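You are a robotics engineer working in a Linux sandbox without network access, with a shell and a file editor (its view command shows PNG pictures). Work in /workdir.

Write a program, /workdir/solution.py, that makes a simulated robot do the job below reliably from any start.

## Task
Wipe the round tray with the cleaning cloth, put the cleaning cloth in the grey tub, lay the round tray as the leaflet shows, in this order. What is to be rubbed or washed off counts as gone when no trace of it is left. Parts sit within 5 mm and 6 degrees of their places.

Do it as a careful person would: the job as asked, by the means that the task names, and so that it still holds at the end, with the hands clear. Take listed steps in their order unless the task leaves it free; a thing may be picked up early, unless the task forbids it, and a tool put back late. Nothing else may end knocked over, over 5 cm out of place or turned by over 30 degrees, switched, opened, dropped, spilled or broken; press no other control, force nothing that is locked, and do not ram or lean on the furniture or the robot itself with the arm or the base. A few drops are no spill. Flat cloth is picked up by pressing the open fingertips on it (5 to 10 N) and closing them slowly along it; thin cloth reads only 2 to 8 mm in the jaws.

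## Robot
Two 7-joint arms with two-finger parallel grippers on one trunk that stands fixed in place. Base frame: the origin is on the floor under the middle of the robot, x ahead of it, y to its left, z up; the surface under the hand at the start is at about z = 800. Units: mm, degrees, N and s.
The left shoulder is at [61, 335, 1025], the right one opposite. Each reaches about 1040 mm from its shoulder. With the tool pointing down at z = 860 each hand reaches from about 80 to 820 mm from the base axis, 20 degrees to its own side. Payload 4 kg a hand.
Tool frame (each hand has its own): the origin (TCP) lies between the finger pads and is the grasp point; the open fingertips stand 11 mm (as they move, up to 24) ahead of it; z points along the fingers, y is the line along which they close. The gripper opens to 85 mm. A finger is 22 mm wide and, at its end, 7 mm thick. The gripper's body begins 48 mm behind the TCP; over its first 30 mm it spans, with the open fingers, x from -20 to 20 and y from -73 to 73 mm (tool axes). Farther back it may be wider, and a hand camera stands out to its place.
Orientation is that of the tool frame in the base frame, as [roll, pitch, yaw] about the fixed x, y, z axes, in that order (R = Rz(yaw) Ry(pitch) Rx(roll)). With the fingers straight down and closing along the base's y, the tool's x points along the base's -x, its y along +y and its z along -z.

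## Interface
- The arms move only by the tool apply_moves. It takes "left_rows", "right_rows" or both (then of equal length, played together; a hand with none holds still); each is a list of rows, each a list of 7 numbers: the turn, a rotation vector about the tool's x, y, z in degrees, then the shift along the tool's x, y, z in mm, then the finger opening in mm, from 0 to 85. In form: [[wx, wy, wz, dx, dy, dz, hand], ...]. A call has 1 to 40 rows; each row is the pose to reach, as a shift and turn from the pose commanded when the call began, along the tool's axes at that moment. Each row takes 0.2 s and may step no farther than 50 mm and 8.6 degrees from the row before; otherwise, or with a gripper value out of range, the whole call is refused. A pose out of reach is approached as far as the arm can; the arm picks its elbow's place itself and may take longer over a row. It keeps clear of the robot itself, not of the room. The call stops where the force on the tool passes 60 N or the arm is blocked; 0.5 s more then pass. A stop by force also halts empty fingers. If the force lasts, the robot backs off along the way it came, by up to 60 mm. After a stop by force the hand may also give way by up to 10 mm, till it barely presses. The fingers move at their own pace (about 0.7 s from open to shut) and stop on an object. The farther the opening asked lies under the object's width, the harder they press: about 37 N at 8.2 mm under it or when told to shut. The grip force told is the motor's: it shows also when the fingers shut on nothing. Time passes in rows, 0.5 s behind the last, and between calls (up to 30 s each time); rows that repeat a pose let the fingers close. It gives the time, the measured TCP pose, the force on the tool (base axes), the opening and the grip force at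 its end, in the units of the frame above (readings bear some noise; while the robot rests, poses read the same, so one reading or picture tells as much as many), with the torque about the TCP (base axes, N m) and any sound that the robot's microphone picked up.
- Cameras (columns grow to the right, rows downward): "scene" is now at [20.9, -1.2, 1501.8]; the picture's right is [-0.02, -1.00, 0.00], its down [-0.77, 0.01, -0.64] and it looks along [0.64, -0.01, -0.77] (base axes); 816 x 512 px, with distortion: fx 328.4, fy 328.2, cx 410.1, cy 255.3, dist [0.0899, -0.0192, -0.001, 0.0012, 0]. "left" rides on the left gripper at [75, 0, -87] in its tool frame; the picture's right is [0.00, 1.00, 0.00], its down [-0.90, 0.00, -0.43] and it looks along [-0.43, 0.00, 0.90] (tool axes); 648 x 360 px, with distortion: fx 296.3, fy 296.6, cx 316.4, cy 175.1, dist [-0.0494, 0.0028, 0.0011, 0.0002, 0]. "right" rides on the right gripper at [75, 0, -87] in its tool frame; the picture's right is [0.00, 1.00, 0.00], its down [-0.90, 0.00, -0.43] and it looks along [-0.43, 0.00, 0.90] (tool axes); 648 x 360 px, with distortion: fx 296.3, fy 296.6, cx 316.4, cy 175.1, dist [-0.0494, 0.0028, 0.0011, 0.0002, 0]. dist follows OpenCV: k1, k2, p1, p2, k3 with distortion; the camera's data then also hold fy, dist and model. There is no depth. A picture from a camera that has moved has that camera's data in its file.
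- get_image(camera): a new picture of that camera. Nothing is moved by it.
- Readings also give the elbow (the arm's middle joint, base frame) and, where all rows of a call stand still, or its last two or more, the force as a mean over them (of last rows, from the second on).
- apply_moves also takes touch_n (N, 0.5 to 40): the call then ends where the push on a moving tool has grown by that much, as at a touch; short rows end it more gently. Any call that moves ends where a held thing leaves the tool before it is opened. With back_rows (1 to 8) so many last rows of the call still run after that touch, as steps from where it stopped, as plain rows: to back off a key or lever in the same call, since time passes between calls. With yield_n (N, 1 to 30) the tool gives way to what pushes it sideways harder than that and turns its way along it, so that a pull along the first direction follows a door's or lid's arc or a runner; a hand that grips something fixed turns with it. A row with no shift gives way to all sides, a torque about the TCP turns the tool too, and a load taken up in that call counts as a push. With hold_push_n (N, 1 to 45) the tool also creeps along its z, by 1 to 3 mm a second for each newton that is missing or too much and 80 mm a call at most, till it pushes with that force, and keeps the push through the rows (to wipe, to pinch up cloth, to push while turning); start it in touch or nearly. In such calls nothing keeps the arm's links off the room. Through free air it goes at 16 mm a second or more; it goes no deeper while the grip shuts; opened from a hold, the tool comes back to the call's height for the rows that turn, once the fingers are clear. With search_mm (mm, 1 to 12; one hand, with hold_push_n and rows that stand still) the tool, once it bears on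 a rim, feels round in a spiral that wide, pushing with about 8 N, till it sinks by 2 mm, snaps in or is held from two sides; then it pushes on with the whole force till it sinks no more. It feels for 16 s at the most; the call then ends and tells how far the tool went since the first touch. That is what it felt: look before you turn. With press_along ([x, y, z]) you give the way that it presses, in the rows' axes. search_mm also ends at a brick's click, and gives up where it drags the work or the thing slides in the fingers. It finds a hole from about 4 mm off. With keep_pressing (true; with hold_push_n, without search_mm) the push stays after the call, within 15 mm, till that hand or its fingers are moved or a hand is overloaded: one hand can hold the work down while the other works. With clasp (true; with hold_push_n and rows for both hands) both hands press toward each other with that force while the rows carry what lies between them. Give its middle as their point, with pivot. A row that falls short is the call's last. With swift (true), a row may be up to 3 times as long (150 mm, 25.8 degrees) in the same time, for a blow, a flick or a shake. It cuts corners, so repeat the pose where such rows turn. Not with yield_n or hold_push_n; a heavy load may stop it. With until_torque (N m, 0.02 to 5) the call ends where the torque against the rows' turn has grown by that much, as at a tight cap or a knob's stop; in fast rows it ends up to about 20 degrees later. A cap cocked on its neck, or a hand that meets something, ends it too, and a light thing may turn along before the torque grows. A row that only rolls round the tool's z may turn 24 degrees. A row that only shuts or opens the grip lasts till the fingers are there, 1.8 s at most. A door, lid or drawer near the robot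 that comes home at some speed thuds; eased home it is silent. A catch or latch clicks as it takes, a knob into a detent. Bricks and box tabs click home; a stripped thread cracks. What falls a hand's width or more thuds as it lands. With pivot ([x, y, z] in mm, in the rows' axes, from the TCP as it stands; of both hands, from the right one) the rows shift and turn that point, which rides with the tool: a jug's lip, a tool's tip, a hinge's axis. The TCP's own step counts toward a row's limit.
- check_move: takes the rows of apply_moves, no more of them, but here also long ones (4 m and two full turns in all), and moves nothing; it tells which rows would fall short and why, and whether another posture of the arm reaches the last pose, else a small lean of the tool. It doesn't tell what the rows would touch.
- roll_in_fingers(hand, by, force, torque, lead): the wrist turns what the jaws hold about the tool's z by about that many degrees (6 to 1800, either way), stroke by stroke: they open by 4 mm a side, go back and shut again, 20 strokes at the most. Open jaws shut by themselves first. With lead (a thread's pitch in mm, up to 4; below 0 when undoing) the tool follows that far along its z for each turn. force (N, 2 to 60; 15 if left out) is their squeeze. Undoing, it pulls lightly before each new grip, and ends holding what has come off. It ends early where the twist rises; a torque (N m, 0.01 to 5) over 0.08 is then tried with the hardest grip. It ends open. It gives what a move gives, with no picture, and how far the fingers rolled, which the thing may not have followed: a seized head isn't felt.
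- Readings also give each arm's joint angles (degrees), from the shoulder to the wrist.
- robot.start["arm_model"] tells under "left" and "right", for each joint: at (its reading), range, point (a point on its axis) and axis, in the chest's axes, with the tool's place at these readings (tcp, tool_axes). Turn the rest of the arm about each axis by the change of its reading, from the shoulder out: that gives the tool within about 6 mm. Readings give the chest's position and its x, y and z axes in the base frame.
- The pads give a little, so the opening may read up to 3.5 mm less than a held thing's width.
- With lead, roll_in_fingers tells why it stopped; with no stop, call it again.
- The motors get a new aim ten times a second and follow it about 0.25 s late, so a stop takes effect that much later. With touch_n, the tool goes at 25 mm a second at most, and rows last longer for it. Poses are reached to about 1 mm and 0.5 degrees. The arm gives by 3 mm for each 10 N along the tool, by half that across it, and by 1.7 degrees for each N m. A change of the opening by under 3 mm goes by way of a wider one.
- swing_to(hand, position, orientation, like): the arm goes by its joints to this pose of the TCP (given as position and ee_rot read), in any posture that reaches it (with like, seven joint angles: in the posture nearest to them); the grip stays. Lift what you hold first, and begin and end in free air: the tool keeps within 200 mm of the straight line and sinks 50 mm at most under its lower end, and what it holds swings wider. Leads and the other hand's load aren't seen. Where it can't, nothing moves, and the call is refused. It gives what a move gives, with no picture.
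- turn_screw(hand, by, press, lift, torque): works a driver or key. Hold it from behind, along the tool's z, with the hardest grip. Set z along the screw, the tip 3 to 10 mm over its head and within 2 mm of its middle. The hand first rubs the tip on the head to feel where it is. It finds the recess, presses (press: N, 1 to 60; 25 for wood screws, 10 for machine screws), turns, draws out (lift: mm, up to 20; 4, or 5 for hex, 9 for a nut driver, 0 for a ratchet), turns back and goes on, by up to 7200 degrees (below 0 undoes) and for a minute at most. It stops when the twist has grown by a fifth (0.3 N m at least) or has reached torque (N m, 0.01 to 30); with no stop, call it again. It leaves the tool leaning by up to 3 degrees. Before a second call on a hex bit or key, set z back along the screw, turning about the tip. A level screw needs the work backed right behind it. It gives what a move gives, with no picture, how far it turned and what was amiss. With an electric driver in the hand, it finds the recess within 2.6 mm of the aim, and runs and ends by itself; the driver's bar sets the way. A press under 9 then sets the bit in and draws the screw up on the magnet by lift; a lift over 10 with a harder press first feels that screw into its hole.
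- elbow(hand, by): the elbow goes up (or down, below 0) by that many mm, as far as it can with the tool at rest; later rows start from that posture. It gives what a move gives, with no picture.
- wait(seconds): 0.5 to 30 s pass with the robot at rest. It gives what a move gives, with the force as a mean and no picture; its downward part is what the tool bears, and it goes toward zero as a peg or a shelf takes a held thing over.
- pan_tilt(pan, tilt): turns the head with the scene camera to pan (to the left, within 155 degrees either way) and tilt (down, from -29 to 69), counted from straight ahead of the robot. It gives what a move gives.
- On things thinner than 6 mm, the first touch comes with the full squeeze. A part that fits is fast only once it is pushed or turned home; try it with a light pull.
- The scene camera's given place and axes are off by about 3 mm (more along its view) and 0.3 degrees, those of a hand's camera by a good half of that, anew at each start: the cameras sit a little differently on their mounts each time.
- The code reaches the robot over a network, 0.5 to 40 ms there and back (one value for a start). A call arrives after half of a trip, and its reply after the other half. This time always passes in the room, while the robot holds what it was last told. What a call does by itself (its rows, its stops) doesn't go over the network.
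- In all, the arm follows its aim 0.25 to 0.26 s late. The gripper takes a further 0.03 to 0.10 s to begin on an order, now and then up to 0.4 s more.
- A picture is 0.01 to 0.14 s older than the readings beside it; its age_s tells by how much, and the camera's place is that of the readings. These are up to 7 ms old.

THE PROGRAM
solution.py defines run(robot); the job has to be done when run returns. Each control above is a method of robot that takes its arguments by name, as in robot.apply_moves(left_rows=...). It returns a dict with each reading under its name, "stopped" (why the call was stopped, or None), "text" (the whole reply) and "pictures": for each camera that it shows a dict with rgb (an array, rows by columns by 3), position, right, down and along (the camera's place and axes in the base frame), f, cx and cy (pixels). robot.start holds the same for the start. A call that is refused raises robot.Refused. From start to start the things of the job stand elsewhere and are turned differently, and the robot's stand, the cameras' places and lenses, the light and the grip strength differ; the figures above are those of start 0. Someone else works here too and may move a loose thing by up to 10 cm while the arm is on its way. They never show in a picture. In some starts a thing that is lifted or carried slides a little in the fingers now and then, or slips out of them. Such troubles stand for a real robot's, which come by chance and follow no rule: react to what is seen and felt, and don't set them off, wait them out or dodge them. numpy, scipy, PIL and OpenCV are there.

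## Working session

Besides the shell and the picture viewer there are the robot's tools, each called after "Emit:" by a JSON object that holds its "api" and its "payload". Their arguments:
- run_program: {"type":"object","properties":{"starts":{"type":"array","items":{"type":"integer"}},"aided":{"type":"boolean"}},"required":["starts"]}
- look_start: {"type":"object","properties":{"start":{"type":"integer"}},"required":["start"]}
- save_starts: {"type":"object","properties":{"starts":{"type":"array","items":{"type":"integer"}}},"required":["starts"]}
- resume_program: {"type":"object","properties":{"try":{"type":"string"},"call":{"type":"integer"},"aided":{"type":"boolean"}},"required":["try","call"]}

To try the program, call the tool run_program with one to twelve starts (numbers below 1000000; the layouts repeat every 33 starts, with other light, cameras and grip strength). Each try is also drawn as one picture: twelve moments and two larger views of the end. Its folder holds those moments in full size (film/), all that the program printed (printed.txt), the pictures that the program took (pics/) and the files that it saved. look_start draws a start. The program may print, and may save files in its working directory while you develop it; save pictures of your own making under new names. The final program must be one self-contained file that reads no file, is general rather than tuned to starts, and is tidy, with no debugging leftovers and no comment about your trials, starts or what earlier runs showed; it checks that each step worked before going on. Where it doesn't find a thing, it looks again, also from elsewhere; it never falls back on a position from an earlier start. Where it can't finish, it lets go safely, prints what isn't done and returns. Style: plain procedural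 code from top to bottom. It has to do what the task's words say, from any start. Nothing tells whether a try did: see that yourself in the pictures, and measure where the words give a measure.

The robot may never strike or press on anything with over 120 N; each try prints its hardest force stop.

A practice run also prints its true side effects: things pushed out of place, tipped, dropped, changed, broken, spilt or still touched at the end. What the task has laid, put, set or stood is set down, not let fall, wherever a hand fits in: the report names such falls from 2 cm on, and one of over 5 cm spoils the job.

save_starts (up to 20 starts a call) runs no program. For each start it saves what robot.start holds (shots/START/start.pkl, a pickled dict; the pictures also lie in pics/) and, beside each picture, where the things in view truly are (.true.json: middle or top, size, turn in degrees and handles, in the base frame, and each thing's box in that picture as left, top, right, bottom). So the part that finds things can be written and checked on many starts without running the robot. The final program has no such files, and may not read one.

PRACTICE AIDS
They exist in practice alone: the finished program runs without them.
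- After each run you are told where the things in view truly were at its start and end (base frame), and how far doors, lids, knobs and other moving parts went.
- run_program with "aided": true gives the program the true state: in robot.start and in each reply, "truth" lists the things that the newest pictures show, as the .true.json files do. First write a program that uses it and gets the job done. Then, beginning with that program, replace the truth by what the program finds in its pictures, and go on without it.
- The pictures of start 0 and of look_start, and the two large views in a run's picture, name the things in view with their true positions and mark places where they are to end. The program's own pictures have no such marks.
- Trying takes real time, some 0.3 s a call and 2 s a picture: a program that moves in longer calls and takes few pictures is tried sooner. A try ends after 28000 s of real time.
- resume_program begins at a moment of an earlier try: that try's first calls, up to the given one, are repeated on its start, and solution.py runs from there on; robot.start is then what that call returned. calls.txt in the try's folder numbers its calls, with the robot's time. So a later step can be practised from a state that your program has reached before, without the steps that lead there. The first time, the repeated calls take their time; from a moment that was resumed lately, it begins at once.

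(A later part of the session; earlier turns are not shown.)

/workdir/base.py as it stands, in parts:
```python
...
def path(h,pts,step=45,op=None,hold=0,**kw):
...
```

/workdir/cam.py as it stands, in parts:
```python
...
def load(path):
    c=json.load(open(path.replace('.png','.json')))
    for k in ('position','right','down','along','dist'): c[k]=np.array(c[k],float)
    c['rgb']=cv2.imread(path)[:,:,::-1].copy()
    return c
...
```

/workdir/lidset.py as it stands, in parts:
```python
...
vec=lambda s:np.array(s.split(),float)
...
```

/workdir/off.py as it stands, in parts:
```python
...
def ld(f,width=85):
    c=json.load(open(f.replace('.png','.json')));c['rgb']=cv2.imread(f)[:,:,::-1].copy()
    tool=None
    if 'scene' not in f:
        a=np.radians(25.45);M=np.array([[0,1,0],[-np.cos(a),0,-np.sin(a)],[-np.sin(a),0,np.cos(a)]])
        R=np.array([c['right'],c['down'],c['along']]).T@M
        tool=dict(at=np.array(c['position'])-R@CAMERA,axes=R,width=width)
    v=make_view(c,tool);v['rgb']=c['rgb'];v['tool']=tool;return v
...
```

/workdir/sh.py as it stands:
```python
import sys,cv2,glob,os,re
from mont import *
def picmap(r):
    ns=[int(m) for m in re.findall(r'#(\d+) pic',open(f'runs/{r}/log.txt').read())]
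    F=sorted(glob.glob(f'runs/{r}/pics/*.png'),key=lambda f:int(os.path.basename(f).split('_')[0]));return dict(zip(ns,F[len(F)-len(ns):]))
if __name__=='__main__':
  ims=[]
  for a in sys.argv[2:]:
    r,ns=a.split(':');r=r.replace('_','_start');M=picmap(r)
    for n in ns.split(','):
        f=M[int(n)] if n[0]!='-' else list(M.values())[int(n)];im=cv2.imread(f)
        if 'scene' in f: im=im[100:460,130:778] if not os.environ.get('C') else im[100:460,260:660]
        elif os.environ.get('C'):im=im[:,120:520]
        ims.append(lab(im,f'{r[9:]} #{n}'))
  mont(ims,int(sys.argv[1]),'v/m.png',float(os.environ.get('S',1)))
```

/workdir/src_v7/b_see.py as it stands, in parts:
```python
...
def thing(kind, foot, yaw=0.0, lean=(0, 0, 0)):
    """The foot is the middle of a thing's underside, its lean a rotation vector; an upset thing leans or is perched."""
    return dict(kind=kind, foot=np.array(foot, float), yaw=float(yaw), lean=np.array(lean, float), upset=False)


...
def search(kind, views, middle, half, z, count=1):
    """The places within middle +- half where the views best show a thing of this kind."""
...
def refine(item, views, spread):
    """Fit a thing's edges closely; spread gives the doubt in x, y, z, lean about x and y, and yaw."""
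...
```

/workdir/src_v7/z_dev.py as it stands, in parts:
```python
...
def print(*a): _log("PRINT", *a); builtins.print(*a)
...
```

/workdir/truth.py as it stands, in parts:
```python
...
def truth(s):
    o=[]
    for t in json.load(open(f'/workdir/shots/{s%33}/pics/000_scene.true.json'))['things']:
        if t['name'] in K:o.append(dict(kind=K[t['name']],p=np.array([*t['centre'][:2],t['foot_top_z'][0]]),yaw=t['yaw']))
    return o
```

View /workdir/v/m.png

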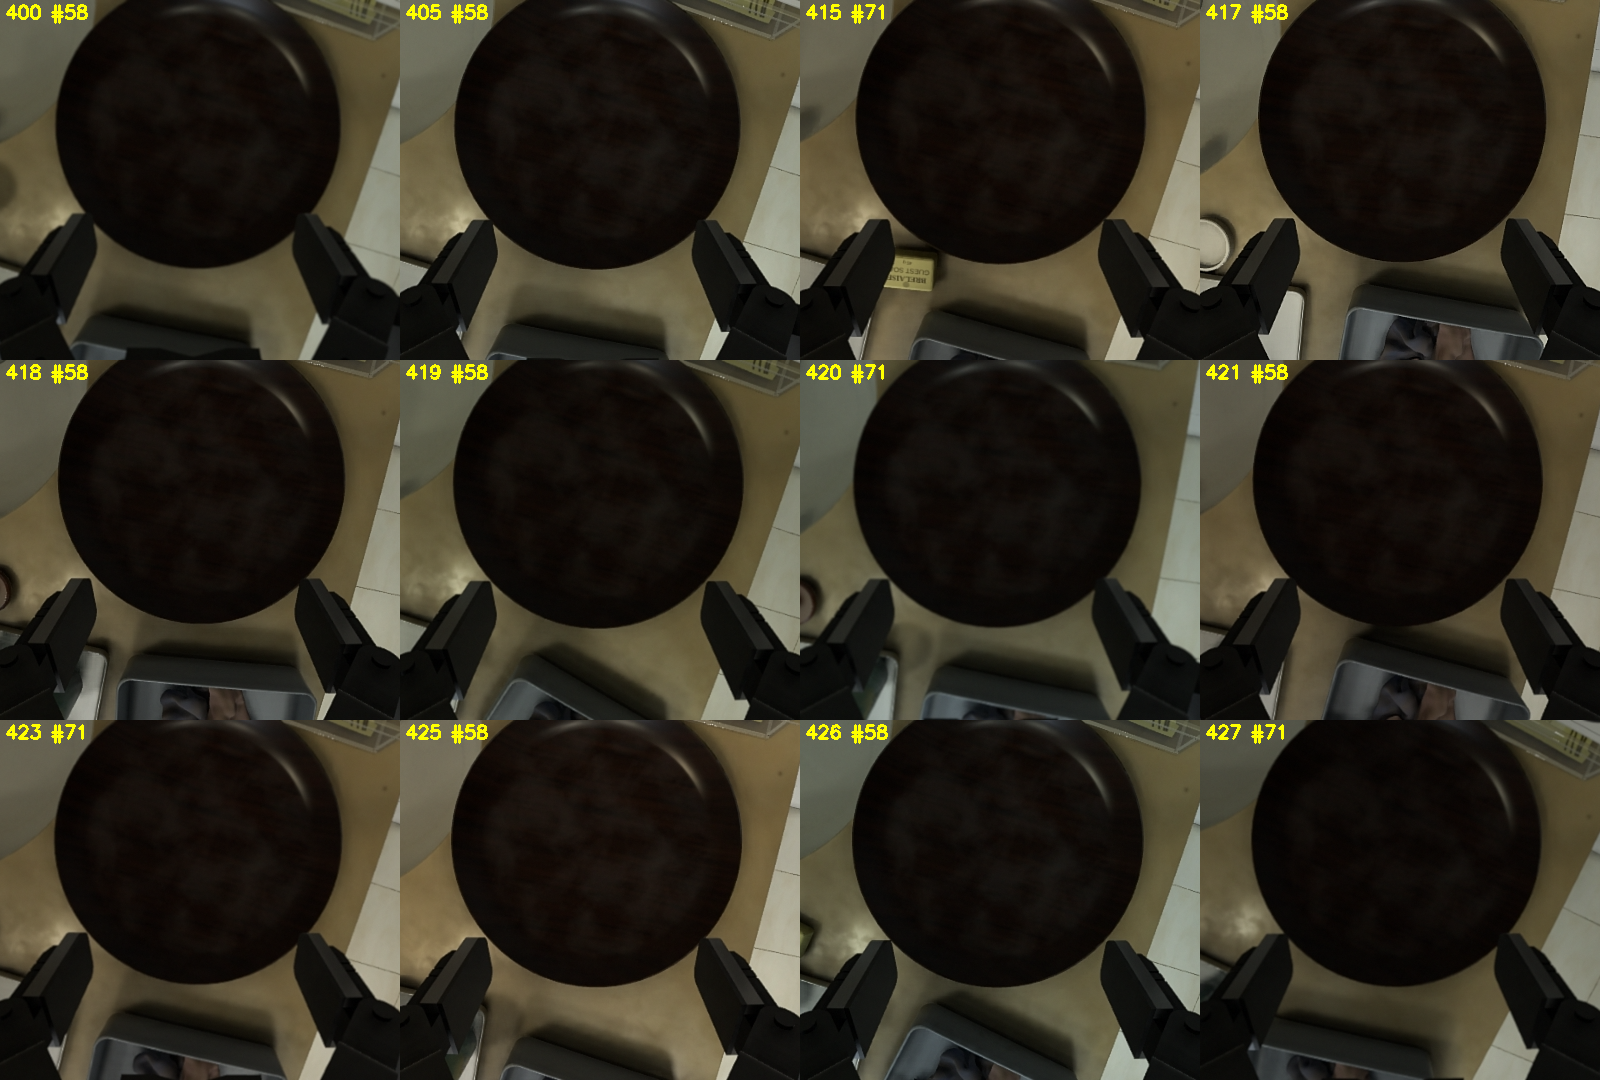

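```bash
cd /workdir && cat leaf.py; ls v | head -80; python - <<'E'
import json,glob
f=sorted(glob.glob('shots/0/*.true.json')+glob.glob('shots/0/pics/*.true.json'))
print(f)
for x in f[:3]:
    d=json.load(open(x))
    print(json.dumps(d)[:2500]);print()
E
```

```text
from cam import *
from scipy.optimize import least_squares, minimize
cs=[load(f'runs/005_start24/pics/{n}_right.png') for n in ('009','011','013','015','007','018')]
def planeimg(c,p,res=0.1,w=110):
    a=np.radians(p[1]);b=np.radians(p[2])
    up=np.array([np.sin(a),0,np.cos(a)]);ex=np.array([np.sin(b),-np.cos(b),0]);ex-=up*(ex@up);ex/=np.linalg.norm(ex)
    n=np.cross(ex,up)
    return rect(c,np.array([877.4,-341.4,908.2])+n*p[0],ex,-up,w,w,res)
def cost(p):
    I=[cv2.GaussianBlur(planeimg(c,p,0.4,84).mean(2),(0,0),1) for c in cs[:5]]
    I=[(i-i.mean())/i.std() for i in I]
    m=np.mean(I,0);return sum(((i-m)**2).mean() for i in I)
r=minimize(cost,[0,34,0],method='Nelder-Mead',options=dict(initial_simplex=[[0,34,0],[2,34,0],[0,36,0],[0,34,2]]));print(r.x,r.fun)
I=[planeimg(c,r.x).astype(np.float32) for c in cs[:4]]
A=[I[0]]
for i in I[1:]:
    W=np.eye(2,3,dtype=np.float32)
    m=np.zeros(i.shape[:2],np.uint8);cv2.circle(m,(550,550),430,1,-1)
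    _,W=cv2.findTransformECC(I[0].mean(2),i.mean(2),W,cv2.MOTION_AFFINE,(3,100,1e-6),m,5);print(W)
    A.append(cv2.warpAffine(i,W,i.shape[:2],flags=cv2.INTER_CUBIC|cv2.WARP_INVERSE_MAP))
M=np.mean(A,0);np.save('v/plan.npy',M)
cv2.imwrite('v/a.png',np.clip((M/255)**0.7*300,0,255)[:,:,::-1].astype(np.uint8))
a.png
a.txt
b.png
b.txt
l1.png
l2.png
m.png
m0.png
m1.png
m2.png
plan.npy
['shots/0/pics/000_left.true.json', 'shots/0/pics/000_right.true.json', 'shots/0/pics/000_scene.true.json']
{"time_s": 0.0, "things": [{"name": "cleaning cloth", "centre": [736.0, -196.0, 818.0], "corners": [[800.0, -221.0, 821.0], [778.0, -133.0, 809.0], [685.0, -113.0, 807.0], [697.0, -291.0, 814.0]], "top_z": 835.0, "box": [57, 259, 152, 308]}, {"name": "round tray", "centre": [742.0, -195.0, 815.0], "size": [302.0, 302.0, 30.0], "yaw": -90.0, "tilt": 0, "foot_top_z": [800.0, 830.0], "box": [23, 214, 209, 346]}, {"name": "cloth tub", "top": [495.0, -261.0, 804.0], "size": [204.0, 144.0], "yaw": -89.0}, {"name": "coaster", "centre": [389.0, 30.0, 810.0], "size": [63.0, 63.0, 12.0], "yaw": -90.0, "tilt": 0, "foot_top_z": [804.0, 815.0], "box": [197, 28, 254, 88]}, {"name": "tooth beaker", "centre": [481.0, 30.0, 848.0], "size": [58.0, 57.0, 88.0], "yaw": -90.0, "tilt": 0, "foot_top_z": [804.0, 892.0], "box": [186, 116, 254, 186]}, {"name": "coaster", "centre": [389.0, -60.0, 810.0], "size": [63.0, 63.0, 12.0], "yaw": -90.0, "tilt": 0, "foot_top_z": [804.0, 815.0], "box": [119, 29, 179, 89]}, {"name": "tooth beaker", "centre": [481.0, -60.0, 848.0], "size": [58.0, 57.0, 88.0], "yaw": -90.0, "tilt": 0, "foot_top_z": [804.0, 892.0], "box": [102, 117, 186, 186]}, {"name": "oblong soap dish", "centre": [571.0, 145.0, 806.0], "size": [80.0, 56.0, 13.0], "yaw": 77.0, "tilt": 0, "foot_top_z": [800.0, 813.0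], "box": [294, 175, 357, 219]}, {"name": "wrapped soap", "centre": [389.0, 113.0, 815.0], "size": [60.0, 40.0, 22.0], "yaw": -90.0, "tilt": 0, "foot_top_z": [804.0, 826.0], "box": [270, 39, 325, 78]}, {"name": "cotton pad jar", "centre": [571.0, 325.0, 830.0], "size": [54.0, 54.0, 60.0], "yaw": -92.0, "tilt": 0, "foot_top_z": [800.0, 860.0], "box": [431, 177, 491, 234]}, {"name": "jar lid", "centre": [481.0, 154.0, 819.0], "size": [54.0, 54.0, 31.0], "yaw": 119.0, "tilt": 0, "foot_top_z": [804.0, 835.0], "box": [311, 115, 354, 157]}, {"name": "steel service tray", "centre": [435.0, 75.0, 807.0], "size": [370.0, 200.0, 14.0], "yaw": -90.0, "tilt": 0, "foot_top_z": [800.0, 814.0], "box": [92, 6, 435, 175]}, {"name": "grey tub", "centre": [495.0, -261.0, 827.0], "size": [210.0, 150.0, 55.0], "yaw": -89.0, "tilt": 0, "foot_top_z": [800.0, 855.0], "box": [-24, 86, 115, 214]}]}

{"time_s": 0.0, "things": [{"name": "cleaning cloth", "centre": [736.0, -196.0, 818.0], "corners": [[800.0, -221.0, 821.0], [778.0, -133.0, 809.0], [685.0, -113.0, 807.0], [697.0, -291.0, 814.0]], "top_z": 835.0, "box": [263, 255, 372, 313]}, {"name": "round tray", "centre": [742.0, -195.0, 815.0], "size": [302.0, 302.0, 30.0], "yaw": -90.0, "tilt": 0, "foot_top_z": [800.0, 830.0], "box": [233, 216, 407, 343]}, {"name": "cloth tub", "top": [495.0, -261.0, 804.0], "size": [204.0, 144.0], "yaw": -89.0}, {"name": "coaster", "centre": [389.0, 30.0, 810.0], "size": [63.0, 63.0, 12.0], "yaw": -90.0, "tilt": 0, "foot_top_z": [804.0, 815.0], "box": [468, 51, 521, 103]}, {"name": "tooth beaker", "centre": [481.0, 30.0, 848.0], "size": [58.0, 57.0, 88.0], "yaw": -90.0, "tilt": 0, "foot_top_z": [804.0, 892.0], "box": [460, 127, 536, 190]}, {"name": "coaster", "centre": [389.0, -60.0, 810.0], "size": [63.0, 63.0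, 12.0], "yaw": -90.0, "tilt": 0, "foot_top_z": [804.0, 815.0], "box": [400, 50, 452, 102]}, {"name": "tooth beaker", "centre": [481.0, -60.0, 848.0], "size": [58.0, 57.0, 88.0], "yaw": -90.0, "tilt": 0, "foot_top_z": [804.0, 892.0], "box": [398, 126, 462, 190]}, {"name": "oblong soap dish", "centre": [571.0, 145.0, 806.0], "size": [80.0, 56.0, 13.0], "yaw": 77.0, "tilt": 0, "foot_top_z": [800.0, 813.0], "box": [503, 180, 565, 218]}, {"name": "wrapped soap", "centre": [389.0, 113.0, 815.0], "size": [60.0, 40.0, 22.0], "yaw": -90.0, "tilt": 0, "foot_top_z": [804.0, 826.0], "box": [526, 62, 588, 97]}, {"name": "cotton pad jar", "centre": [571.0, 325.0, 830.0], "size": [54.0, 54.0, 60.0], "yaw": -92.0, "tilt": 0, "foot_top_z": [800.0, 860.0], "box": [617, 181, 657, 230]}, {"name": "jar lid", "centre": [481.0, 154.0, 819.0], "size": [54.0, 54.0, 31.0], "yaw": 119.0, "tilt": 0, "foot_top_z": [804.0, 835.0], "box": [542, 127, 582, 164]}, {"name": "steel service tray", "centre": [435.0, 75.0, 807.0], "size": [370.0, 200.0, 14.0], "yaw": -90.0, "tilt": 0, "foot_top_z": [800.0, 814.0], "box": [377, 30, 657, 180]}, {"name": "grey tub", "centre": [495.0, -261.0, 827.0], "size": [210.0, 150.0, 55.0], "yaw": -89.0, "tilt": 0, "foot_top_z": [800.0, 855.0], "box": [180, 98, 353, 215]}]}

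{"time_s": 0.0, "things": [{"name": "cleaning cloth", "centre": [736.0, -196.0, 818.0], "corners": [[800.0, -221.0, 821.0], [778.0, -133.0, 809.0], [685.0, -113.0, 807.0], [697.0, -291.0, 814.0]], "top_z": 835.0, "box": [440, 200, 506, 233]}, {"name": "round tray", "centre": [742.0, -195.0, 815.0], "size": [302.0, 302.0, 30.0], "yaw": -90.0, "tilt": 0, "foot_top_z": [800.0, 830.0], "box": [419, 181, 523, 252]}, {"name": "cloth tub", "top": [495.0, -261.0, 804.0], "size": [204.0, 144.0], "yaw": -89.0}, {"name": "coaster", "centre": [389.0, 30.0, 810.0], "size": [63.0, 63.0, 12.0], "yaw": -90.0, "tilt": 0, "foot_top_z": [804.0, 815.0], "box": [379, 311, 406, 337]}, {"name": "tooth beaker", "centre": [481.0, 30.0, 848.0], "size": [58.0, 57.0, 88.0], "yaw": -90.0, "tilt": 0, "foot_top_z": [804.0, 892.0], "box": [380, 261, 405, 300]}, {"name": "coaster", "centre": [389.0, -60.0, 810.0], "size": [63.0, 63.0, 12.0], "yaw": -90.0, "tilt": 0, "foot_top_z": [804.0, 815.0], "box": [418, 310, 445, 337]}, {"name": "tooth beaker", "centre": [481.0, -60.0, 848.0], "size": [58.0, 57.0, 88.0], "yaw": -90.0, "tilt": 0, "foot_top_z": [804.0, 892.0], "box": [419, 261, 444, 300]}, {"name": "oblong soap dish", "centre": [571.0, 145.0, 806.0], "size": [80.0, 56.0, 13.0], "yaw": 77.0, "tilt": 0, "foot_top_z": [800.0, 813.0], "box": [334, 253, 368, 273]}, {"name": "wrapped soap", "centre": [389.0, 113.0, 815.0], "size": [60.0, 40.0, 22.0], "yaw": -90.0, "tilt": 0, "foot_top_z": [804.0, 826.0], "box": [342, 314, 370, 333]}, {"name": "cotton pad jar", "centre": [571.0, 325.0, 830.0], "size": [54.0, 54.0, 60.0], "yaw": -92.0, "tilt": 0, "foot_top_z": [800.0, 860.0], "box": [265, 243, 294, 274]}, {"name": "jar lid", "centre": [481.0, 154.0, 819.0], "size": [54.0, 54.0, 31.0], "yaw": 119.0, "tilt": 0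, "foot_top_z": [804.0, 835.0], "box": [333, 281, 355, 300]}, {"name": "steel service tray", "centre": [435.0, 75.0, 807.0], "size": [370.0, 200.0, 14.0], "yaw": -90.0, "tilt": 0, "foot_top_z": [800.0, 814.0], "box": [288, 272, 455, 349]}, {"name": "grey tub", "centre": [495.0, -261.0, 827.0], "size": [210.0, 150.0, 55.0], "yaw": -89.0, "tilt": 0, "foot_top_z": [800.0, 855.0], "box": [463, 250, 565, 314]}]}
```

View /workdir/v/l1.png

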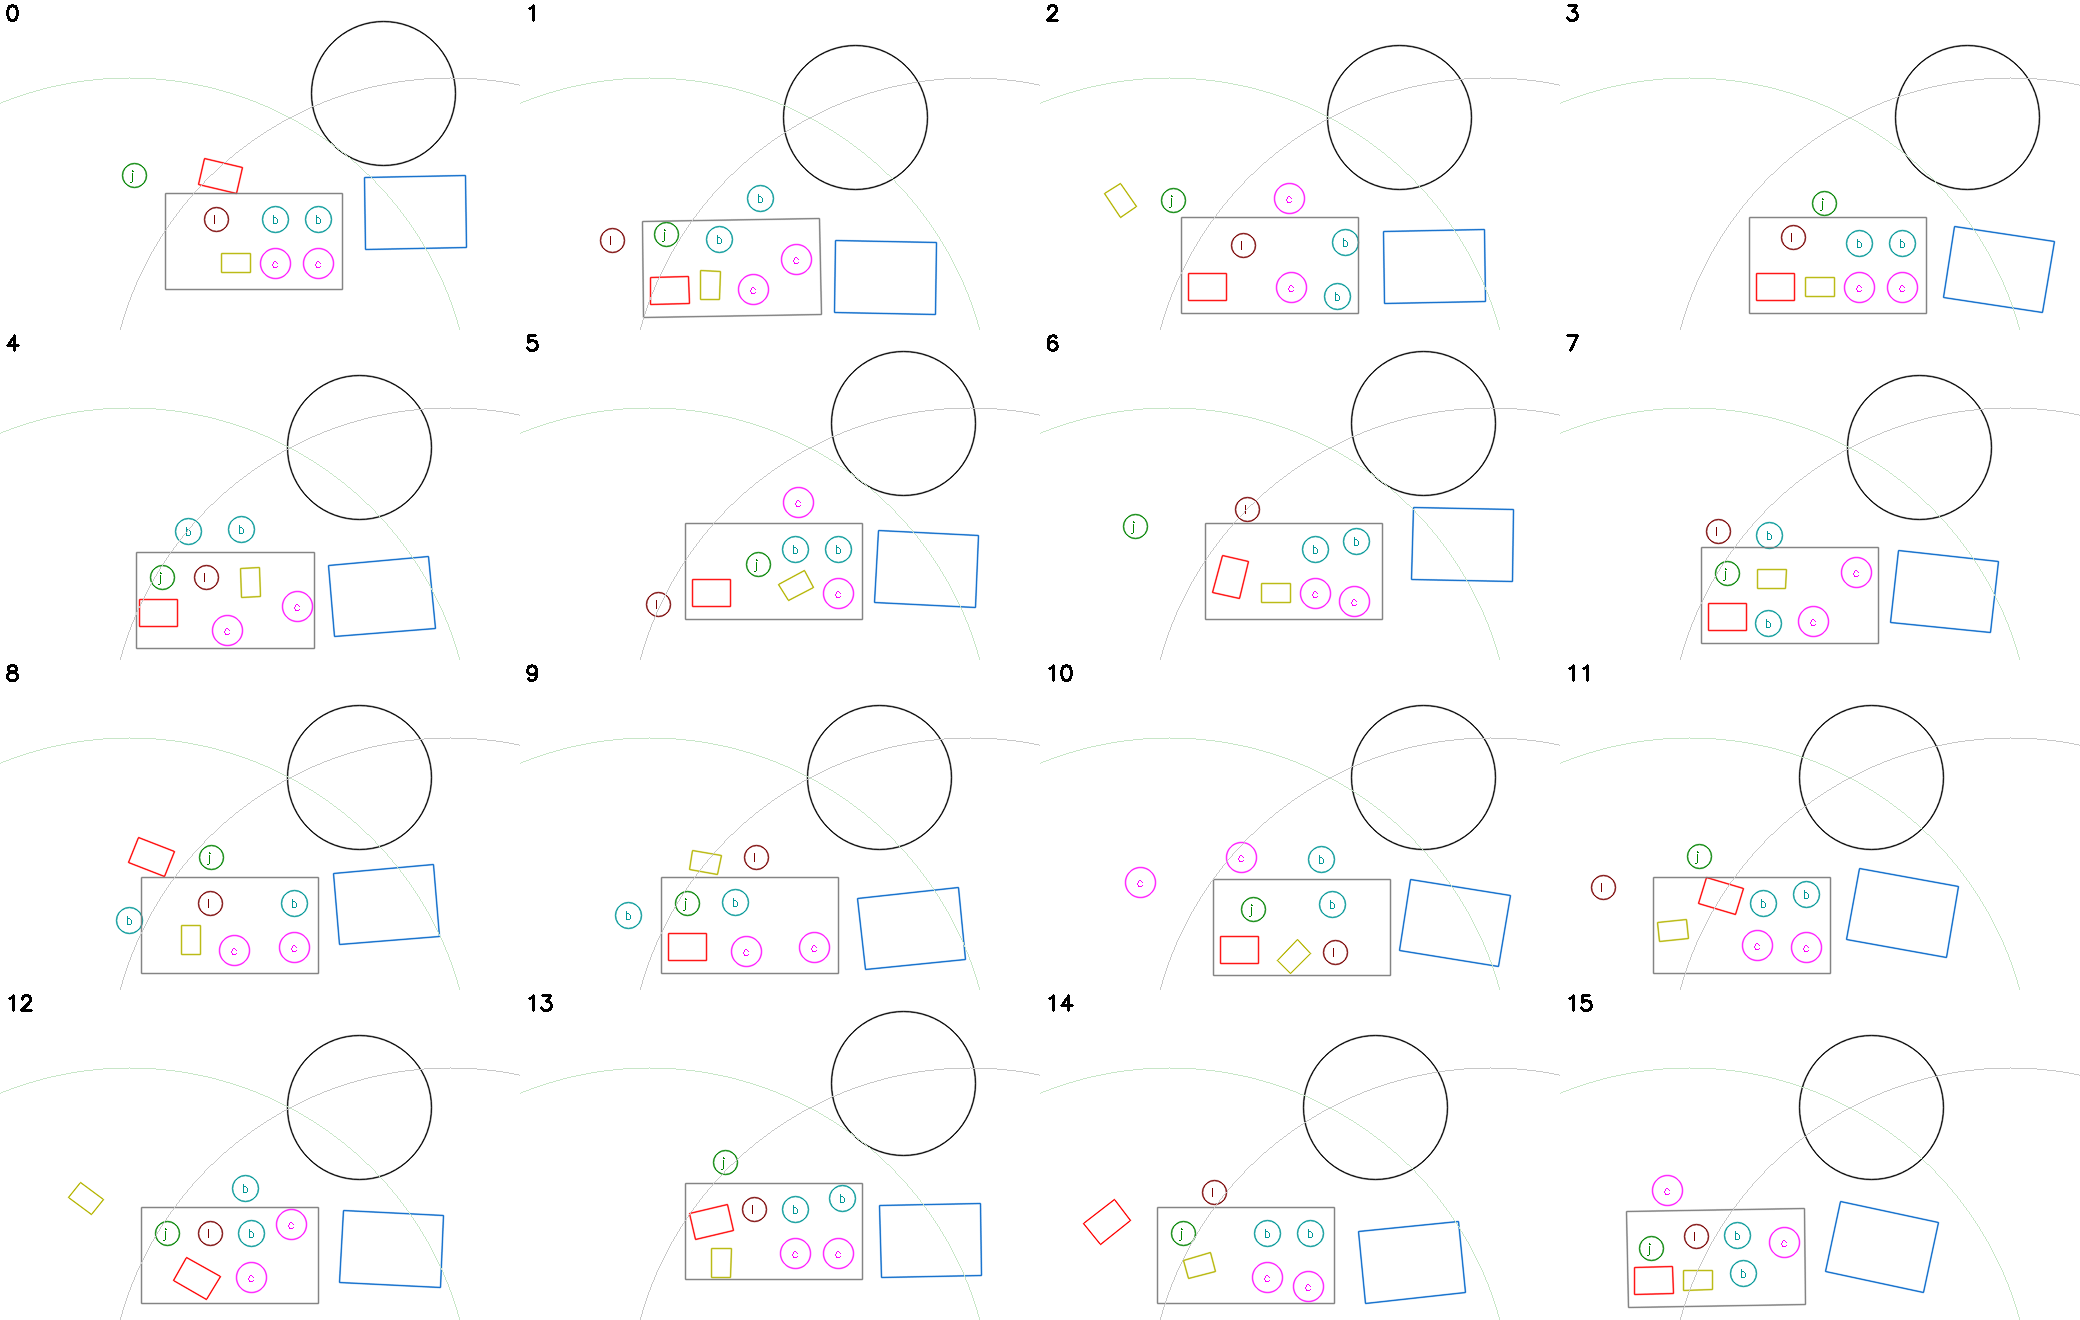

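```bash
cd /workdir && python - <<'E'
import numpy as np,cv2
M=np.load('v/plan.npy');print(M.shape)
cv2.imwrite('v/a.png',np.clip((M/255)**0.7*300,0,255)[:,:,::-1].astype(np.uint8))
E
ls runs/005_start24/pics; cat cam.py
```

```text
(1100, 1100, 3)
000_left.json
000_left.png
000_right.json
000_right.png
000_scene.json
000_scene.png
002_right.json
002_right.png
004_right.json
004_right.png
007_right.json
007_right.png
009_right.json
009_right.png
011_right.json
011_right.png
013_right.json
013_right.png
015_right.json
015_right.png
018_right.json
018_right.png
020_right.json
020_right.png
022_right.json
022_right.png
024_right.json
024_right.png
import numpy as np, cv2, json, pickle
def load(path):
    c=json.load(open(path.replace('.png','.json')))
    for k in ('position','right','down','along','dist'): c[k]=np.array(c[k],float)
    c['rgb']=cv2.imread(path)[:,:,::-1].copy()
    return c
def axes(c):
    M=np.array([c['right'],c['down'],c['along']],float)
    u,_,v=np.linalg.svd(M); return u@v
def project(c,P):
    P=np.asarray(P,float); q=(P-c['position'])@axes(c).T
    z=np.maximum(q[...,2],1e-3);x=q[...,0]/z;y=q[...,1]/z
    k1,k2,p1,p2,k3=c['dist'];r2=np.minimum(x*x+y*y,4);s=1+k1*r2+k2*r2*r2+k3*r2**3
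    return np.stack([c['f']*(x*s+2*p1*x*y+p2*(r2+2*x*x))+c['cx'],c['fy']*(y*s+p1*(r2+2*y*y)+2*p2*x*y)+c['cy']],-1)
def rays(c,uv):
    uv=np.asarray(uv,float);K=np.array([[c['f'],0,c['cx']],[0,c['fy'],c['cy']],[0,0,1]])
    n=cv2.undistortPointsIter(uv.reshape(-1,1,2),K,np.array(c['dist'],float),None,None,(3,30,1e-6)).reshape(-1,2)
    d=np.c_[n,np.ones(len(n))]@axes(c)
    return (d/np.linalg.norm(d,axis=1,keepdims=True)).reshape(uv.shape[:-1]+(3,))
def on_z(c,uv,z):
    d=rays(c,uv);return c['position']+d*((z-c['position'][2])/d[...,2:3])
def tri(obs):
    A=np.zeros((3,3));b=np.zeros(3)
    for c,uv in obs:
        d=rays(c,uv);M=np.eye(3)-np.outer(d,d);A+=M;b+=M@c['position']
    return np.linalg.solve(A,b)
def rect(c,o,ex,ey,w,h,res,interp=cv2.INTER_CUBIC):
    u,v=np.meshgrid((np.arange(int(w/res))+.5)*res-w/2,(np.arange(int(h/res))+.5)*res-h/2)
    P=np.asarray(o,float)+u[...,None]*np.array(ex)+v[...,None]*np.array(ey)
    m=project(c,P).astype(np.float32)
    return cv2.remap(c['rgb'],m[...,0],m[...,1],interp)
```

View /workdir/v/a.png

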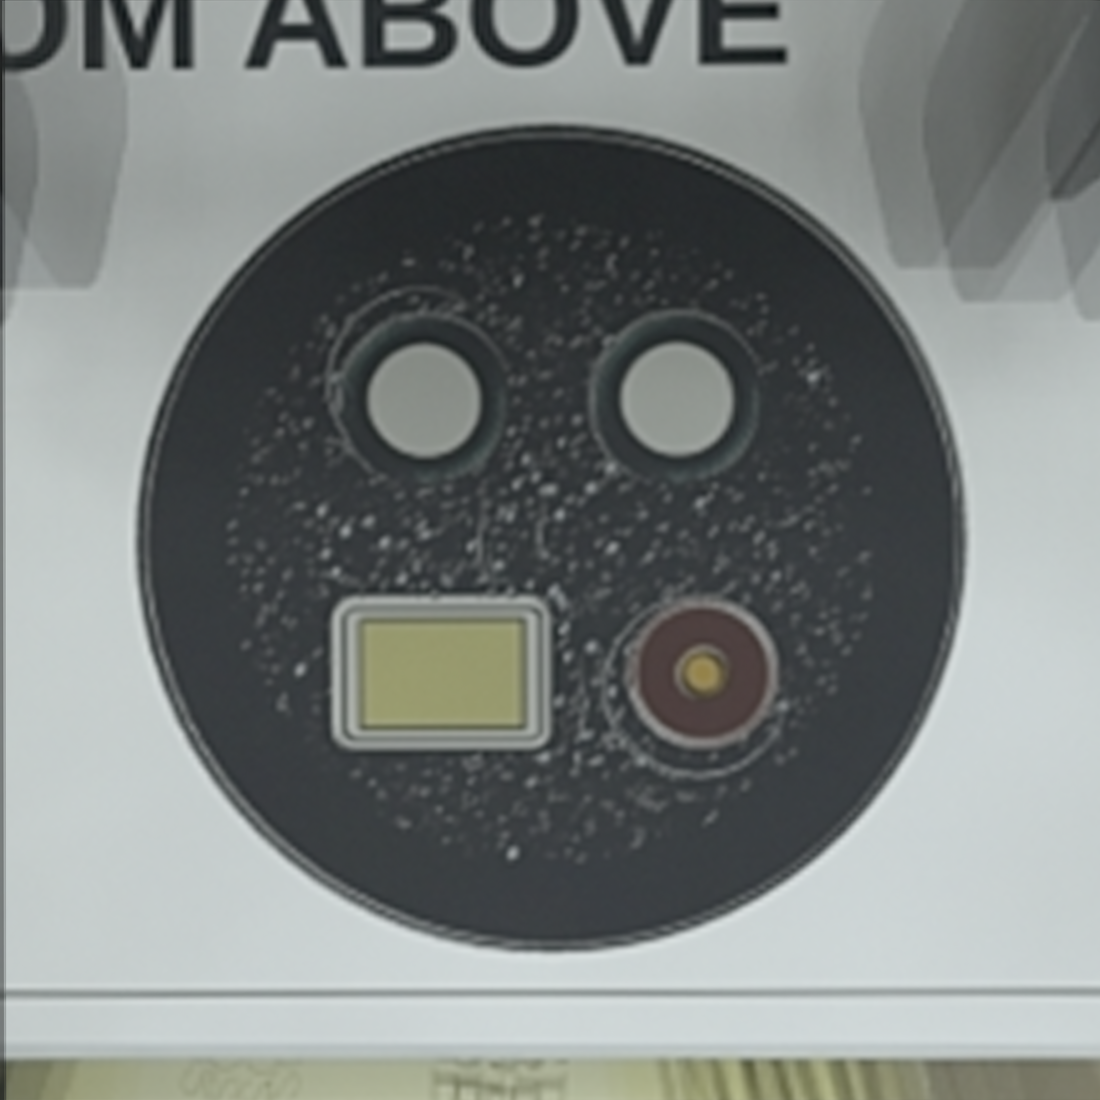

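```bash
cd /workdir && cat truth.py off.py errs.py lidset.py; ls runs/021_start427/pics | head -8; ls runs/018_start298/pics | head; grep -h "MEAS\|shift" runs/018_start*/log.txt | head -60
```

```text
import json,numpy as np
K={'coaster':'coaster','tooth beaker':'beaker','oblong soap dish':'dish','wrapped soap':'soap','cotton pad jar':'jar','jar lid':'lid','grey tub':'tub','steel service tray':'steel','round tray':'tray'}
def truth(s):
    o=[]
    for t in json.load(open(f'/workdir/shots/{s%33}/pics/000_scene.true.json'))['things']:
        if t['name'] in K:o.append(dict(kind=K[t['name']],p=np.array([*t['centre'][:2],t['foot_top_z'][0]]),yaw=t['yaw']))
    return o
import glob,json,cv2,numpy as np,time,sys,os
from truth import truth
exec(open('src/a_head.py').read()+open('src/b_see.py').read())
np.set_printoptions(precision=1,suppress=True,linewidth=170)
def ld(f,width=85):
    c=json.load(open(f.replace('.png','.json')));c['rgb']=cv2.imread(f)[:,:,::-1].copy()
    tool=None
    if 'scene' not in f:
        a=np.radians(25.45);M=np.array([[0,1,0],[-np.cos(a),0,-np.sin(a)],[-np.sin(a),0,np.cos(a)]])
        R=np.array([c['right'],c['down'],c['along']]).T@M
        tool=dict(at=np.array(c['position'])-R@CAMERA,axes=R,width=width)
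    v=make_view(c,tool);v['rgb']=c['rgb'];v['tool']=tool;return v
def pics(run,cam):return sorted(glob.glob(f'{run}/pics/*{cam}.png'))
import sys,re,glob,numpy as np,collections
np.set_printoptions(precision=1,suppress=True)
D=collections.defaultdict(list)
vec=lambda s:np.array(s.split(),float)
for d in sys.argv[1:]:
  for f in sorted(glob.glob(f'runs/{d}*/log.txt')):
    T=[]
    for l in open(f):
        m=re.search(r'EXP .*> (\w+) err \[([^\]]*)\].*FIT \w+ err \[([^\]]*)\]',l)
        if m: D['EXP',m[1]].append(vec(m[2]));D['FIT',m[1]].append(vec(m[3]))
        m=re.search(r'CONF (\w+) err \[([^\]]*)\]',l)
        if m:
            D['CONF',m[1]].append(vec(m[2]))
            if m[1]=='tray':T.append(vec(m[2])[:2])
    print(f,*T)
for k in sorted(D):
    a=np.array(D[k]);print(k,len(a),'mean',a.mean(0),'sd',a.std(0),'max',np.abs(a).max(0))
from off import *
import re,pickle
from sh import picmap
vec=lambda s:np.array(s.split(),float)
def samples(r,kinds):
    M=picmap(r);L=open(f'runs/{r}/log.txt').read().splitlines()
    sh={'right':np.zeros(3),'left':np.zeros(3)};w={'r':85,'l':85};o=[];last=None
    for l in L:
        m=re.search(r'calibrate (\w+)',l)
        if m:ch=m[1]
        m=re.search(r'shift \[([^\]]*)\]',l)
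        if m:sh[ch]=vec(m[1])
        m=re.search(r'#\d+ ([rl]) .* w ([\d.]+)',l)
        if m:w[m[1]]=float(m[2])
        m=re.search(r'#(\d+) pic (\w+)',l)
        if m:n,cam=int(m[1]),m[2]
        m=re.search(r'EXP <(\w+) \[([^\]]*)\] y([-\d.]+)> \w+ err \[([^\]]*)\] tilt (\d+)(?: dyaw (\S+))?',l)
        if m and m[1] in kinds:o.append(dict(r=r,n=n,f=M[n],w=w[cam[0]],sh=sh[cam].copy(),kind=m[1],T=vec(m[2])-vec(m[4]),yaw=float(m[3])-float(m[6] or 0),tilt=int(m[5]),held=True))
        m=re.search(r'CONF (\w+) err \[([^\]]*)\] tilt (\d+)(?: dyaw (\S+))?',l)
        if m:last=m
        m=re.search(r' confirm <(\w+) \[([^\]]*)\] y([-\d.]+)',l)
        if m:
            if last and m[1]==last[1] and m[1] in kinds:o.append(dict(r=r,n=n,f=M[n],w=w[cam[0]],sh=sh[cam].copy(),kind=m[1],T=vec(m[2])-vec(last[2]),yaw=float(m[3])-float(last[4] or 0),tilt=int(last[3]),held=False))
            last=None
    return o
def vw(s):
    v=ld(s['f'],s['w']);v['position']=v['position']+v['tool']['axes']@s['sh'];return v
000_left.json
000_left.png
000_right.json
000_right.png
000_scene.json
000_scene.png
007_scene.json
007_scene.png
000_left.json
000_left.png
000_right.json
000_right.png
000_scene.json
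000_scene.png
007_scene.json
007_scene.png
009_right.json
009_right.png
  57.2   shift [ 1.2 -1.4 -0.7]
 144.8   MEAS <tray [692.4 -93.8 800. ] y0.0 s0.96 lean[ 0. -0.]> tray err [0.4 1.2 0. ] tilt 0
  56.8   shift [0.1 1.8 0.4]
 144.8   MEAS <tray [ 692.1 -245.2  800. ] y-0.0 s0.97 lean[ 0. -0.]> tray err [ 0.1 -0.2  0. ] tilt 0
  58.3   shift [ 1.5  0.2 -2.8]
 147.2   MEAS <tray [ 742.  -193.9  800. ] y0.0 s0.91 lean[ 0. -0.]> tray err [-0.   1.1 -0. ] tilt 0
 292.3   shift [ 0.7  2.3 -4.8]
  55.6   shift [-0.5 -1.2  1.4]
 139.3   MEAS <tray [ 693.3 -144.4  800. ] y-0.0 s0.80 lean[-0. -0.]> tray err [1.3 0.6 0. ] tilt 0
  72.9   shift [0.1 1.1 1.1]
 159.4   MEAS <tray [ 691.8 -144.9  800. ] y0.0 s0.96 lean[-0. -0.]> tray err [-0.2  0.1 -0. ] tilt 0
 287.6   shift [-2.4 -0.4  1.3]
 116.8   shift [0.4 1.1 0. ]
 201.7   MEAS <tray [ 692.9 -194.2  800. ] y0.0 s0.97 lean[-0.  0.]> tray err [ 0.9  0.8 -0. ] tilt 0
  56.1   shift [ 1.4  1.  -1.8]
 141.9   MEAS <tray [ 692.2 -145.3  800. ] y-0.0 s0.93 lean[ 0. -0.]> tray err [ 0.2 -0.3 -0. ] tilt 0
 475.4   shift [0. 0. 0.]
  56.8   shift [ 1.9  0.1 -1.8]
 140.6   MEAS <tray [ 741.5 -194.3  800. ] y0.0 s0.98 lean[-0. -0.]> tray err [-0.5  0.7 -0. ] tilt 0
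  57.4   shift [0.1 1.7 3.6]
 144.4   MEAS <tray [691.7 -93.4 800. ] y-0.0 s0.94 lean[-0.  0.]> tray err [-0.3  1.6 -0. ] tilt 0
 358.1   shift [-0.1  0.2  1.2]
  56.6   shift [ 0.4  1.1 -0.3]
 144.5   MEAS <tray [ 692.1 -144.1  800. ] y0.0 s0.95 lean[ 0. -0.]> tray err [ 0.1  0.9 -0. ] tilt 0
  79.8   shift [-0.6  2.1  1.5]
 165.4   MEAS <tray [ 691.2 -144.4  800. ] y0.0 s0.96 lean[0. 0.]> tray err [-0.8  0.6 -0. ] tilt 0
  81.0   shift [-1.2 -0.3 -0.7]
 168.8   MEAS <tray [692.  -93.8 800. ] y0.0 s0.95 lean[-0.  0.]> tray err [0.  1.2 0. ] tilt 0
```

```bash
cd /workdir && python errs.py 018 | grep -v "^runs"; grep -h "MEAS" runs/021_start*/log.txt; cat > t22.py <<'E'
from lidset import *
import sys
from multiprocessing import Pool
def data(r):
    M=picmap(r);L=open(f'runs/{r}/log.txt').read().splitlines()
    ns=[];sh=None
    for l in L:
        m=re.search(r'shift \[([^\]]*)\]',l)
        if m and sh is None: sh=vec(m[1])
        m=re.search(r'#(\d+) pic right',l)
        if m: ns.append(int(m[1]))
        if 'MEAS' in l: break
    V=[]
    for n in ns[-4:]:
        v=ld(M[n]);v['position']=v['position']+v['tool']['axes']@sh;V.append(v)
    T=[t for t in truth(int(r.split('start')[1])) if t['kind']=='tray'][0]['p']
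    return V,T,sh
def one(r):
    V,T,sh=data(r);t=thing('tray',T)
    o=[refine(t,V[1:],(2,2,0,0,0,0))['foot'][:2]-T[:2]]
    o+=[refine(t,[v],(2,2,0,0,0,0))['foot'][:2]-T[:2] for v in V]
    f=refine(t,V[1:],(2,2,2,0,0,0))['foot']-T
    return r,sh,np.r_[np.ravel(o),f]
if __name__=='__main__':
  R=[os.path.basename(d) for k in ('018','021') for d in sorted(glob.glob(f'runs/{k}_*'))]
  with Pool(6) as p: O=p.map(one,R)
  for o in O: print(*o)
  A=np.array([o[2] for o in O]);np.set_printoptions(precision=2);print(A.mean(0));print(A.std(0))
E
nproc; python t22.py
```

```text
('CONF', 'beaker') 364 mean [-0.   0.2  0. ] sd [0.6 0.6 0. ] max [1.9 1.6 0. ]
('CONF', 'coaster') 271 mean [-0.2  0.5 -0.4] sd [0.6 0.7 0. ] max [1.7 1.9 0.4]
('CONF', 'dish') 202 mean [-0.1  0.7  0.3] sd [0.6 0.8 0.9] max [ 1.6  2.7 11.6]
('CONF', 'jar') 116 mean [-0.1  0.4  0. ] sd [0.5 0.7 0. ] max [1.5 2.  0. ]
('CONF', 'lid') 191 mean [-0.4  0.3  0.4] sd [0.8 0.9 0.1] max [4.5 2.3 0.5]
('CONF', 'soap') 281 mean [-0.2  0.6  0. ] sd [0.7 0.8 0. ] max [3.  2.4 0. ]
('CONF', 'tray') 204 mean [0.  0.6 0. ] sd [0.7 0.9 0. ] max [2.4 2.4 0. ]
('CONF', 'tub') 24 mean [0.  0.5 0.5] sd [0.6 0.7 0. ] max [1.8 1.6 0.5]
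('EXP', 'beaker') 32 mean [-0.   0.2 -1. ] sd [0.6 0.6 1.8] max [1.4 1.5 5.5]
('EXP', 'coaster') 25 mean [ 0.1 -0.2  0.1] sd [0.7 0.6 0.5] max [1.5 1.3 1.8]
('EXP', 'dish') 17 mean [0.1 0.  1. ] sd [0.6 1.2 2. ] max [1.3 4.3 5.6]
('EXP', 'jar') 15 mean [ 0.3 -0.1  1.2] sd [0.7 0.7 3.1] max [1.3 1.7 9.3]
('EXP', 'lid') 12 mean [-0.  -0.1 -0.1] sd [0.8 0.7 0.3] max [1.7 1.4 0.6]
('EXP', 'soap') 19 mean [-0.1 -0.3  1.6] sd [0.6 0.6 3.3] max [1.  1.2 8. ]
('FIT', 'beaker') 32 mean [-0.4 -0.2 -1. ] sd [0.9 1.3 1.8] max [2.3 3.1 5.5]
('FIT', 'coaster') 25 mean [-0.   0.   0.1] sd [0.5 0.5 0.5] max [1.2 1.  1.7]
('FIT', 'dish') 17 mean [-0.   0.5  0.4] sd [0.4 1.  1.5] max [0.9 3.7 5.5]
('FIT', 'jar') 15 mean [0.1 0.1 0.6] sd [0.7 0.6 2.3] max [1.6 1.4 9.1]
('FIT', 'lid') 12 mean [ 0.1 -0.  -0.1] sd [0.7 1.1 0.3] max [1.1 2.4 0.6]
('FIT', 'soap') 19 mean [-0.6 -0.5  1.6] sd [0.9 1.8 3.3] max [2.9 4.9 8. ]
 138.0   MEAS <tray [ 692.1 -145.1  800. ] y-0.0 s0.89 lean[0. 0.]> 
 139.9   MEAS <tray [ 692.1 -146.1  800. ] y0.0 s0.98 lean[-0. -0.]> 
 171.7   MEAS <tray [ 743.  -145.5  800. ] y-0.0 s0.93 lean[-0.  0.]> 
 151.0   MEAS <tray [ 740.5 -246.6  800. ] y0.0 s0.89 lean[-0. -0.]> 
 136.2   MEAS <tray [ 740.8 -195.5  800. ] y0.0 s0.97 lean[0. 0.]> 
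 147.8   MEAS <tray [ 690.9 -144.3  800. ] y-0.0 s0.95 lean[ 0. -0.]> 
 166.3   MEAS <tray [ 691.4 -244.5  800. ] y-0.0 s0.93 lean[ 0. -0.]> 
 146.9   MEAS <tray [ 690.4 -194.5  800. ] y-0.0 s0.94 lean[-0. -0.]> 
 187.9   MEAS <tray [ 692.1 -143.6  800. ] y-0.0 s0.96 lean[0. 0.]> 
 139.8   MEAS <tray [ 742.5 -195.1  800. ] y-0.0 s0.98 lean[-0.  0.]> 
 140.8   MEAS <tray [ 691.4 -144.7  800. ] y-0.0 s0.90 lean[-0.  0.]> 
 181.1   MEAS <tray [692.4 -43.  800. ] y0.0 s0.89 lean[0. 0.]> 
2
018_start298 [ 1.2 -1.4 -0.7] [ 0.4  1.2  0.7  1.1  0.6  0.9  0.7  1.2  0.4  1.7  0.3  1.  -0.6]
018_start300 [0.1 1.8 0.4] [ 0.  -0.2  0.2 -0.6  0.5 -0.9  0.2 -0.3 -0.3  0.2 -0.  -0.5 -0.9]
018_start303 [ 1.5  0.2 -2.8] [-0.1  1.1  0.6  0.6 -0.6  0.4  1.6  0.8 -0.6  1.1  0.4  1.   0.8]
018_start304 [-0.5 -1.2  1.4] [ 1.3  0.6  0.7  0.8  1.8 -0.5  1.   0.5  0.9  1.4  0.5  0.2 -1.9]
018_start305 [0.1 1.1 1.1] [-0.2  0.1  0.3 -0.2 -0.7 -0.3  0.4 -0.3 -0.7  0.8 -0.3 -0.1 -0.5]
018_start307 [0.4 1.1 0. ] [ 0.8  0.8  1.3  1.1  0.4  0.3  1.4  0.6  0.6  1.2  0.7  0.5 -0.6]
018_start309 [ 1.4  1.  -1.8] [ 0.2 -0.3  0.2 -0.5  0.2 -0.8  0.5 -0.5 -0.4  0.4  0.  -0.4 -1.2]
018_start310 [ 1.9  0.1 -1.8] [-0.5  0.7 -0.3  0.7 -0.8  0.3  0.2  0.4 -0.6  1.3 -0.6  0.6 -0.3]
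018_start311 [0.1 1.7 3.6] [-0.3  1.5  0.1  1.6 -0.7  1.   0.2  1.3 -0.6  2.2 -0.6  1.2 -0.9]
018_start317 [ 0.4  1.1 -0.3] [ 0.1  0.9 -0.1  1.1 -0.2  0.3  0.4  0.6 -0.4  1.5 -0.1  0.6 -0.8]
018_start323 [-0.6  2.1  1.5] [-0.8  0.6 -0.9  0.7 -0.6  0.  -0.3  0.5 -1.3  1.  -1.2  0.3 -1.1]
018_start329 [-1.2 -0.3 -0.7] [ 0.   1.2  0.3  1.4 -0.3  0.4  0.4  1.2 -0.2  1.7 -0.1  0.8 -0.9]
021_start400 [ 0.2  0.9 -4.8] [ 0.1 -0.1 -0.5  0.2  0.1 -0.8  0.4 -0.2 -0.8  0.5 -0.5 -0.4 -1.7]
021_start405 [ 3.   1.  -4.9] [ 0.1 -1.2  0.1 -0.9 -0.5 -1.5  0.8 -0.8 -0.4 -0.8  0.1 -1.2 -0.1]
021_start415 [-0.4  0.   0.3] [ 0.9 -0.5  1.7 -0.4  0.8 -1.   1.8 -0.6  0.4  0.   1.1 -0.6 -0.8]
021_start417 [ 0.6 -1.5 -3.8] [-1.6 -1.7 -1.2 -1.4 -2.6 -1.3 -0.6 -1.7 -2.1 -1.9 -1.3 -1.3  1.6]
021_start418 [ 0.8  0.1 -3.6] [-1.2 -0.5  0.2 -1.  -1.3 -0.9  0.4 -1.  -1.5 -0.4 -0.6 -0.5  0.9]
021_start419 [-0.1 -0.8  0.8] [-1.   0.7 -0.7  0.2 -1.3  0.1 -0.4  0.4 -1.7  1.  -1.3  0.3 -0.8]
021_start420 [ 1.5  1.7 -3.3] [-0.6  0.6 -0.7  0.8 -0.6  0.1 -0.5  0.5 -0.8  1.3 -0.9  0.4 -1.5]
021_start421 [ 0.1 -1.4 -1.6] [-1.6  0.5 -0.6  0.7 -1.8 -0.3 -0.4  0.7 -1.9  1.2 -1.6  0.4 -0.2]
021_start423 [-2.2  1.3 -2.4] [ 0.   1.3  0.8  1.7 -0.   0.6  0.5  1.3 -0.8  1.5 -0.3  0.9 -1. ]
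021_start425 [-0.2  1.4 -1.2] [ 0.5 -0.   0.7 -0.1  0.3 -0.3  0.9 -0.4 -0.1  0.3  0.5 -0.   0.1]
021_start426 [-0.3 -0.9  1. ] [-0.4  0.4 -0.8  0.1 -0.8 -0.1 -0.1  0.2 -1.6  1.  -1.4  0.2 -1.7]
021_start427 [-2.4  2.  -1.1] [ 0.3  1.9  0.5  2.9  0.1  1.2  0.8  2.1 -0.6  2.5 -0.6  1.7 -1.5]
[-0.13  0.4   0.11  0.44 -0.33 -0.14  0.43  0.28 -0.62  0.86 -0.34  0.22 -0.65]
[0.72 0.83 0.7  0.96 0.89 0.71 0.63 0.84 0.77 0.95 0.71 0.73 0.84]
```

```bash
cd /workdir && for r in 015 016 017 018 019 020 021; do for f in runs/${r}_*/log.txt; do echo -n "$(grep count_specks $f | awk '{printf "%s,", $NF}') "; done; echo; done; grep -l "specks still" runs/*/printed.txt; cat summ.py
```

```text
0,1,0,0, 0,0,0,0, 0,0,0,0, 0,0,0,0, 0,0,0,0, 0,0,0,0, 0,1,0,0, 0,0,0,0, 0,1,0,0, 0,0,0,0, 0,0,0,0, 0,0,0,0, 
            
    
0,0,0,0, 0,0,0,0, 0,1,0,0, 0,0,0,0, 0,1,0,0, 0,1,0,0, 0,0,0,0, 0,0,0,0, 0,1,1,0, 0,0,0,0, 0,0,0,0, 0,0,0,0, 
          
          
0,0,0,0, 0,1,0,0, 0,1,0,0, 0,0,0,0, 0,0,0,0, 0,0,0,0, 0,0,0,0, 0,0,1,0, 0,0,0,0, 0,0,0,0, 0,0,0,0, 0,0,0,0, 
import sys,re,glob
for d in sys.argv[1:]:
  for f in sorted(glob.glob(f'runs/{d}*/log.txt')):
    L=open(f).read().splitlines()
    print('==',f,L[-1][:7])
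    n=0
    for l in L:
        m=re.search(r'#(\d+)',l)
        if m:n=m.group(1)
        s=l[7:].strip()
        if s.startswith('PRINT') or 'Traceback' in l or 'Error' in l: print('  ',l[:6],'#',n,s[:200])
        elif re.match(r'(look_closely|inspect_tray|pick_up|set_down) ',s) and s.endswith('False'): print('  ',l[:6],'#',n,s[:110],'False')
        elif s.startswith('survey'): print('  ',l[:6],'#',n,'survey')
        elif s.startswith('shift'): print('  ',l[:6],s)
        elif s.startswith('#') and re.search(r'\] [a-zA-Z]',s.split(' q ')[-1]) and 'TOUCH' not in s and 'swing_to' not in s and 'touch_n' not in s: print('  ',l[:6],s[:60],'...',s.split('] ')[-1][:120])
```

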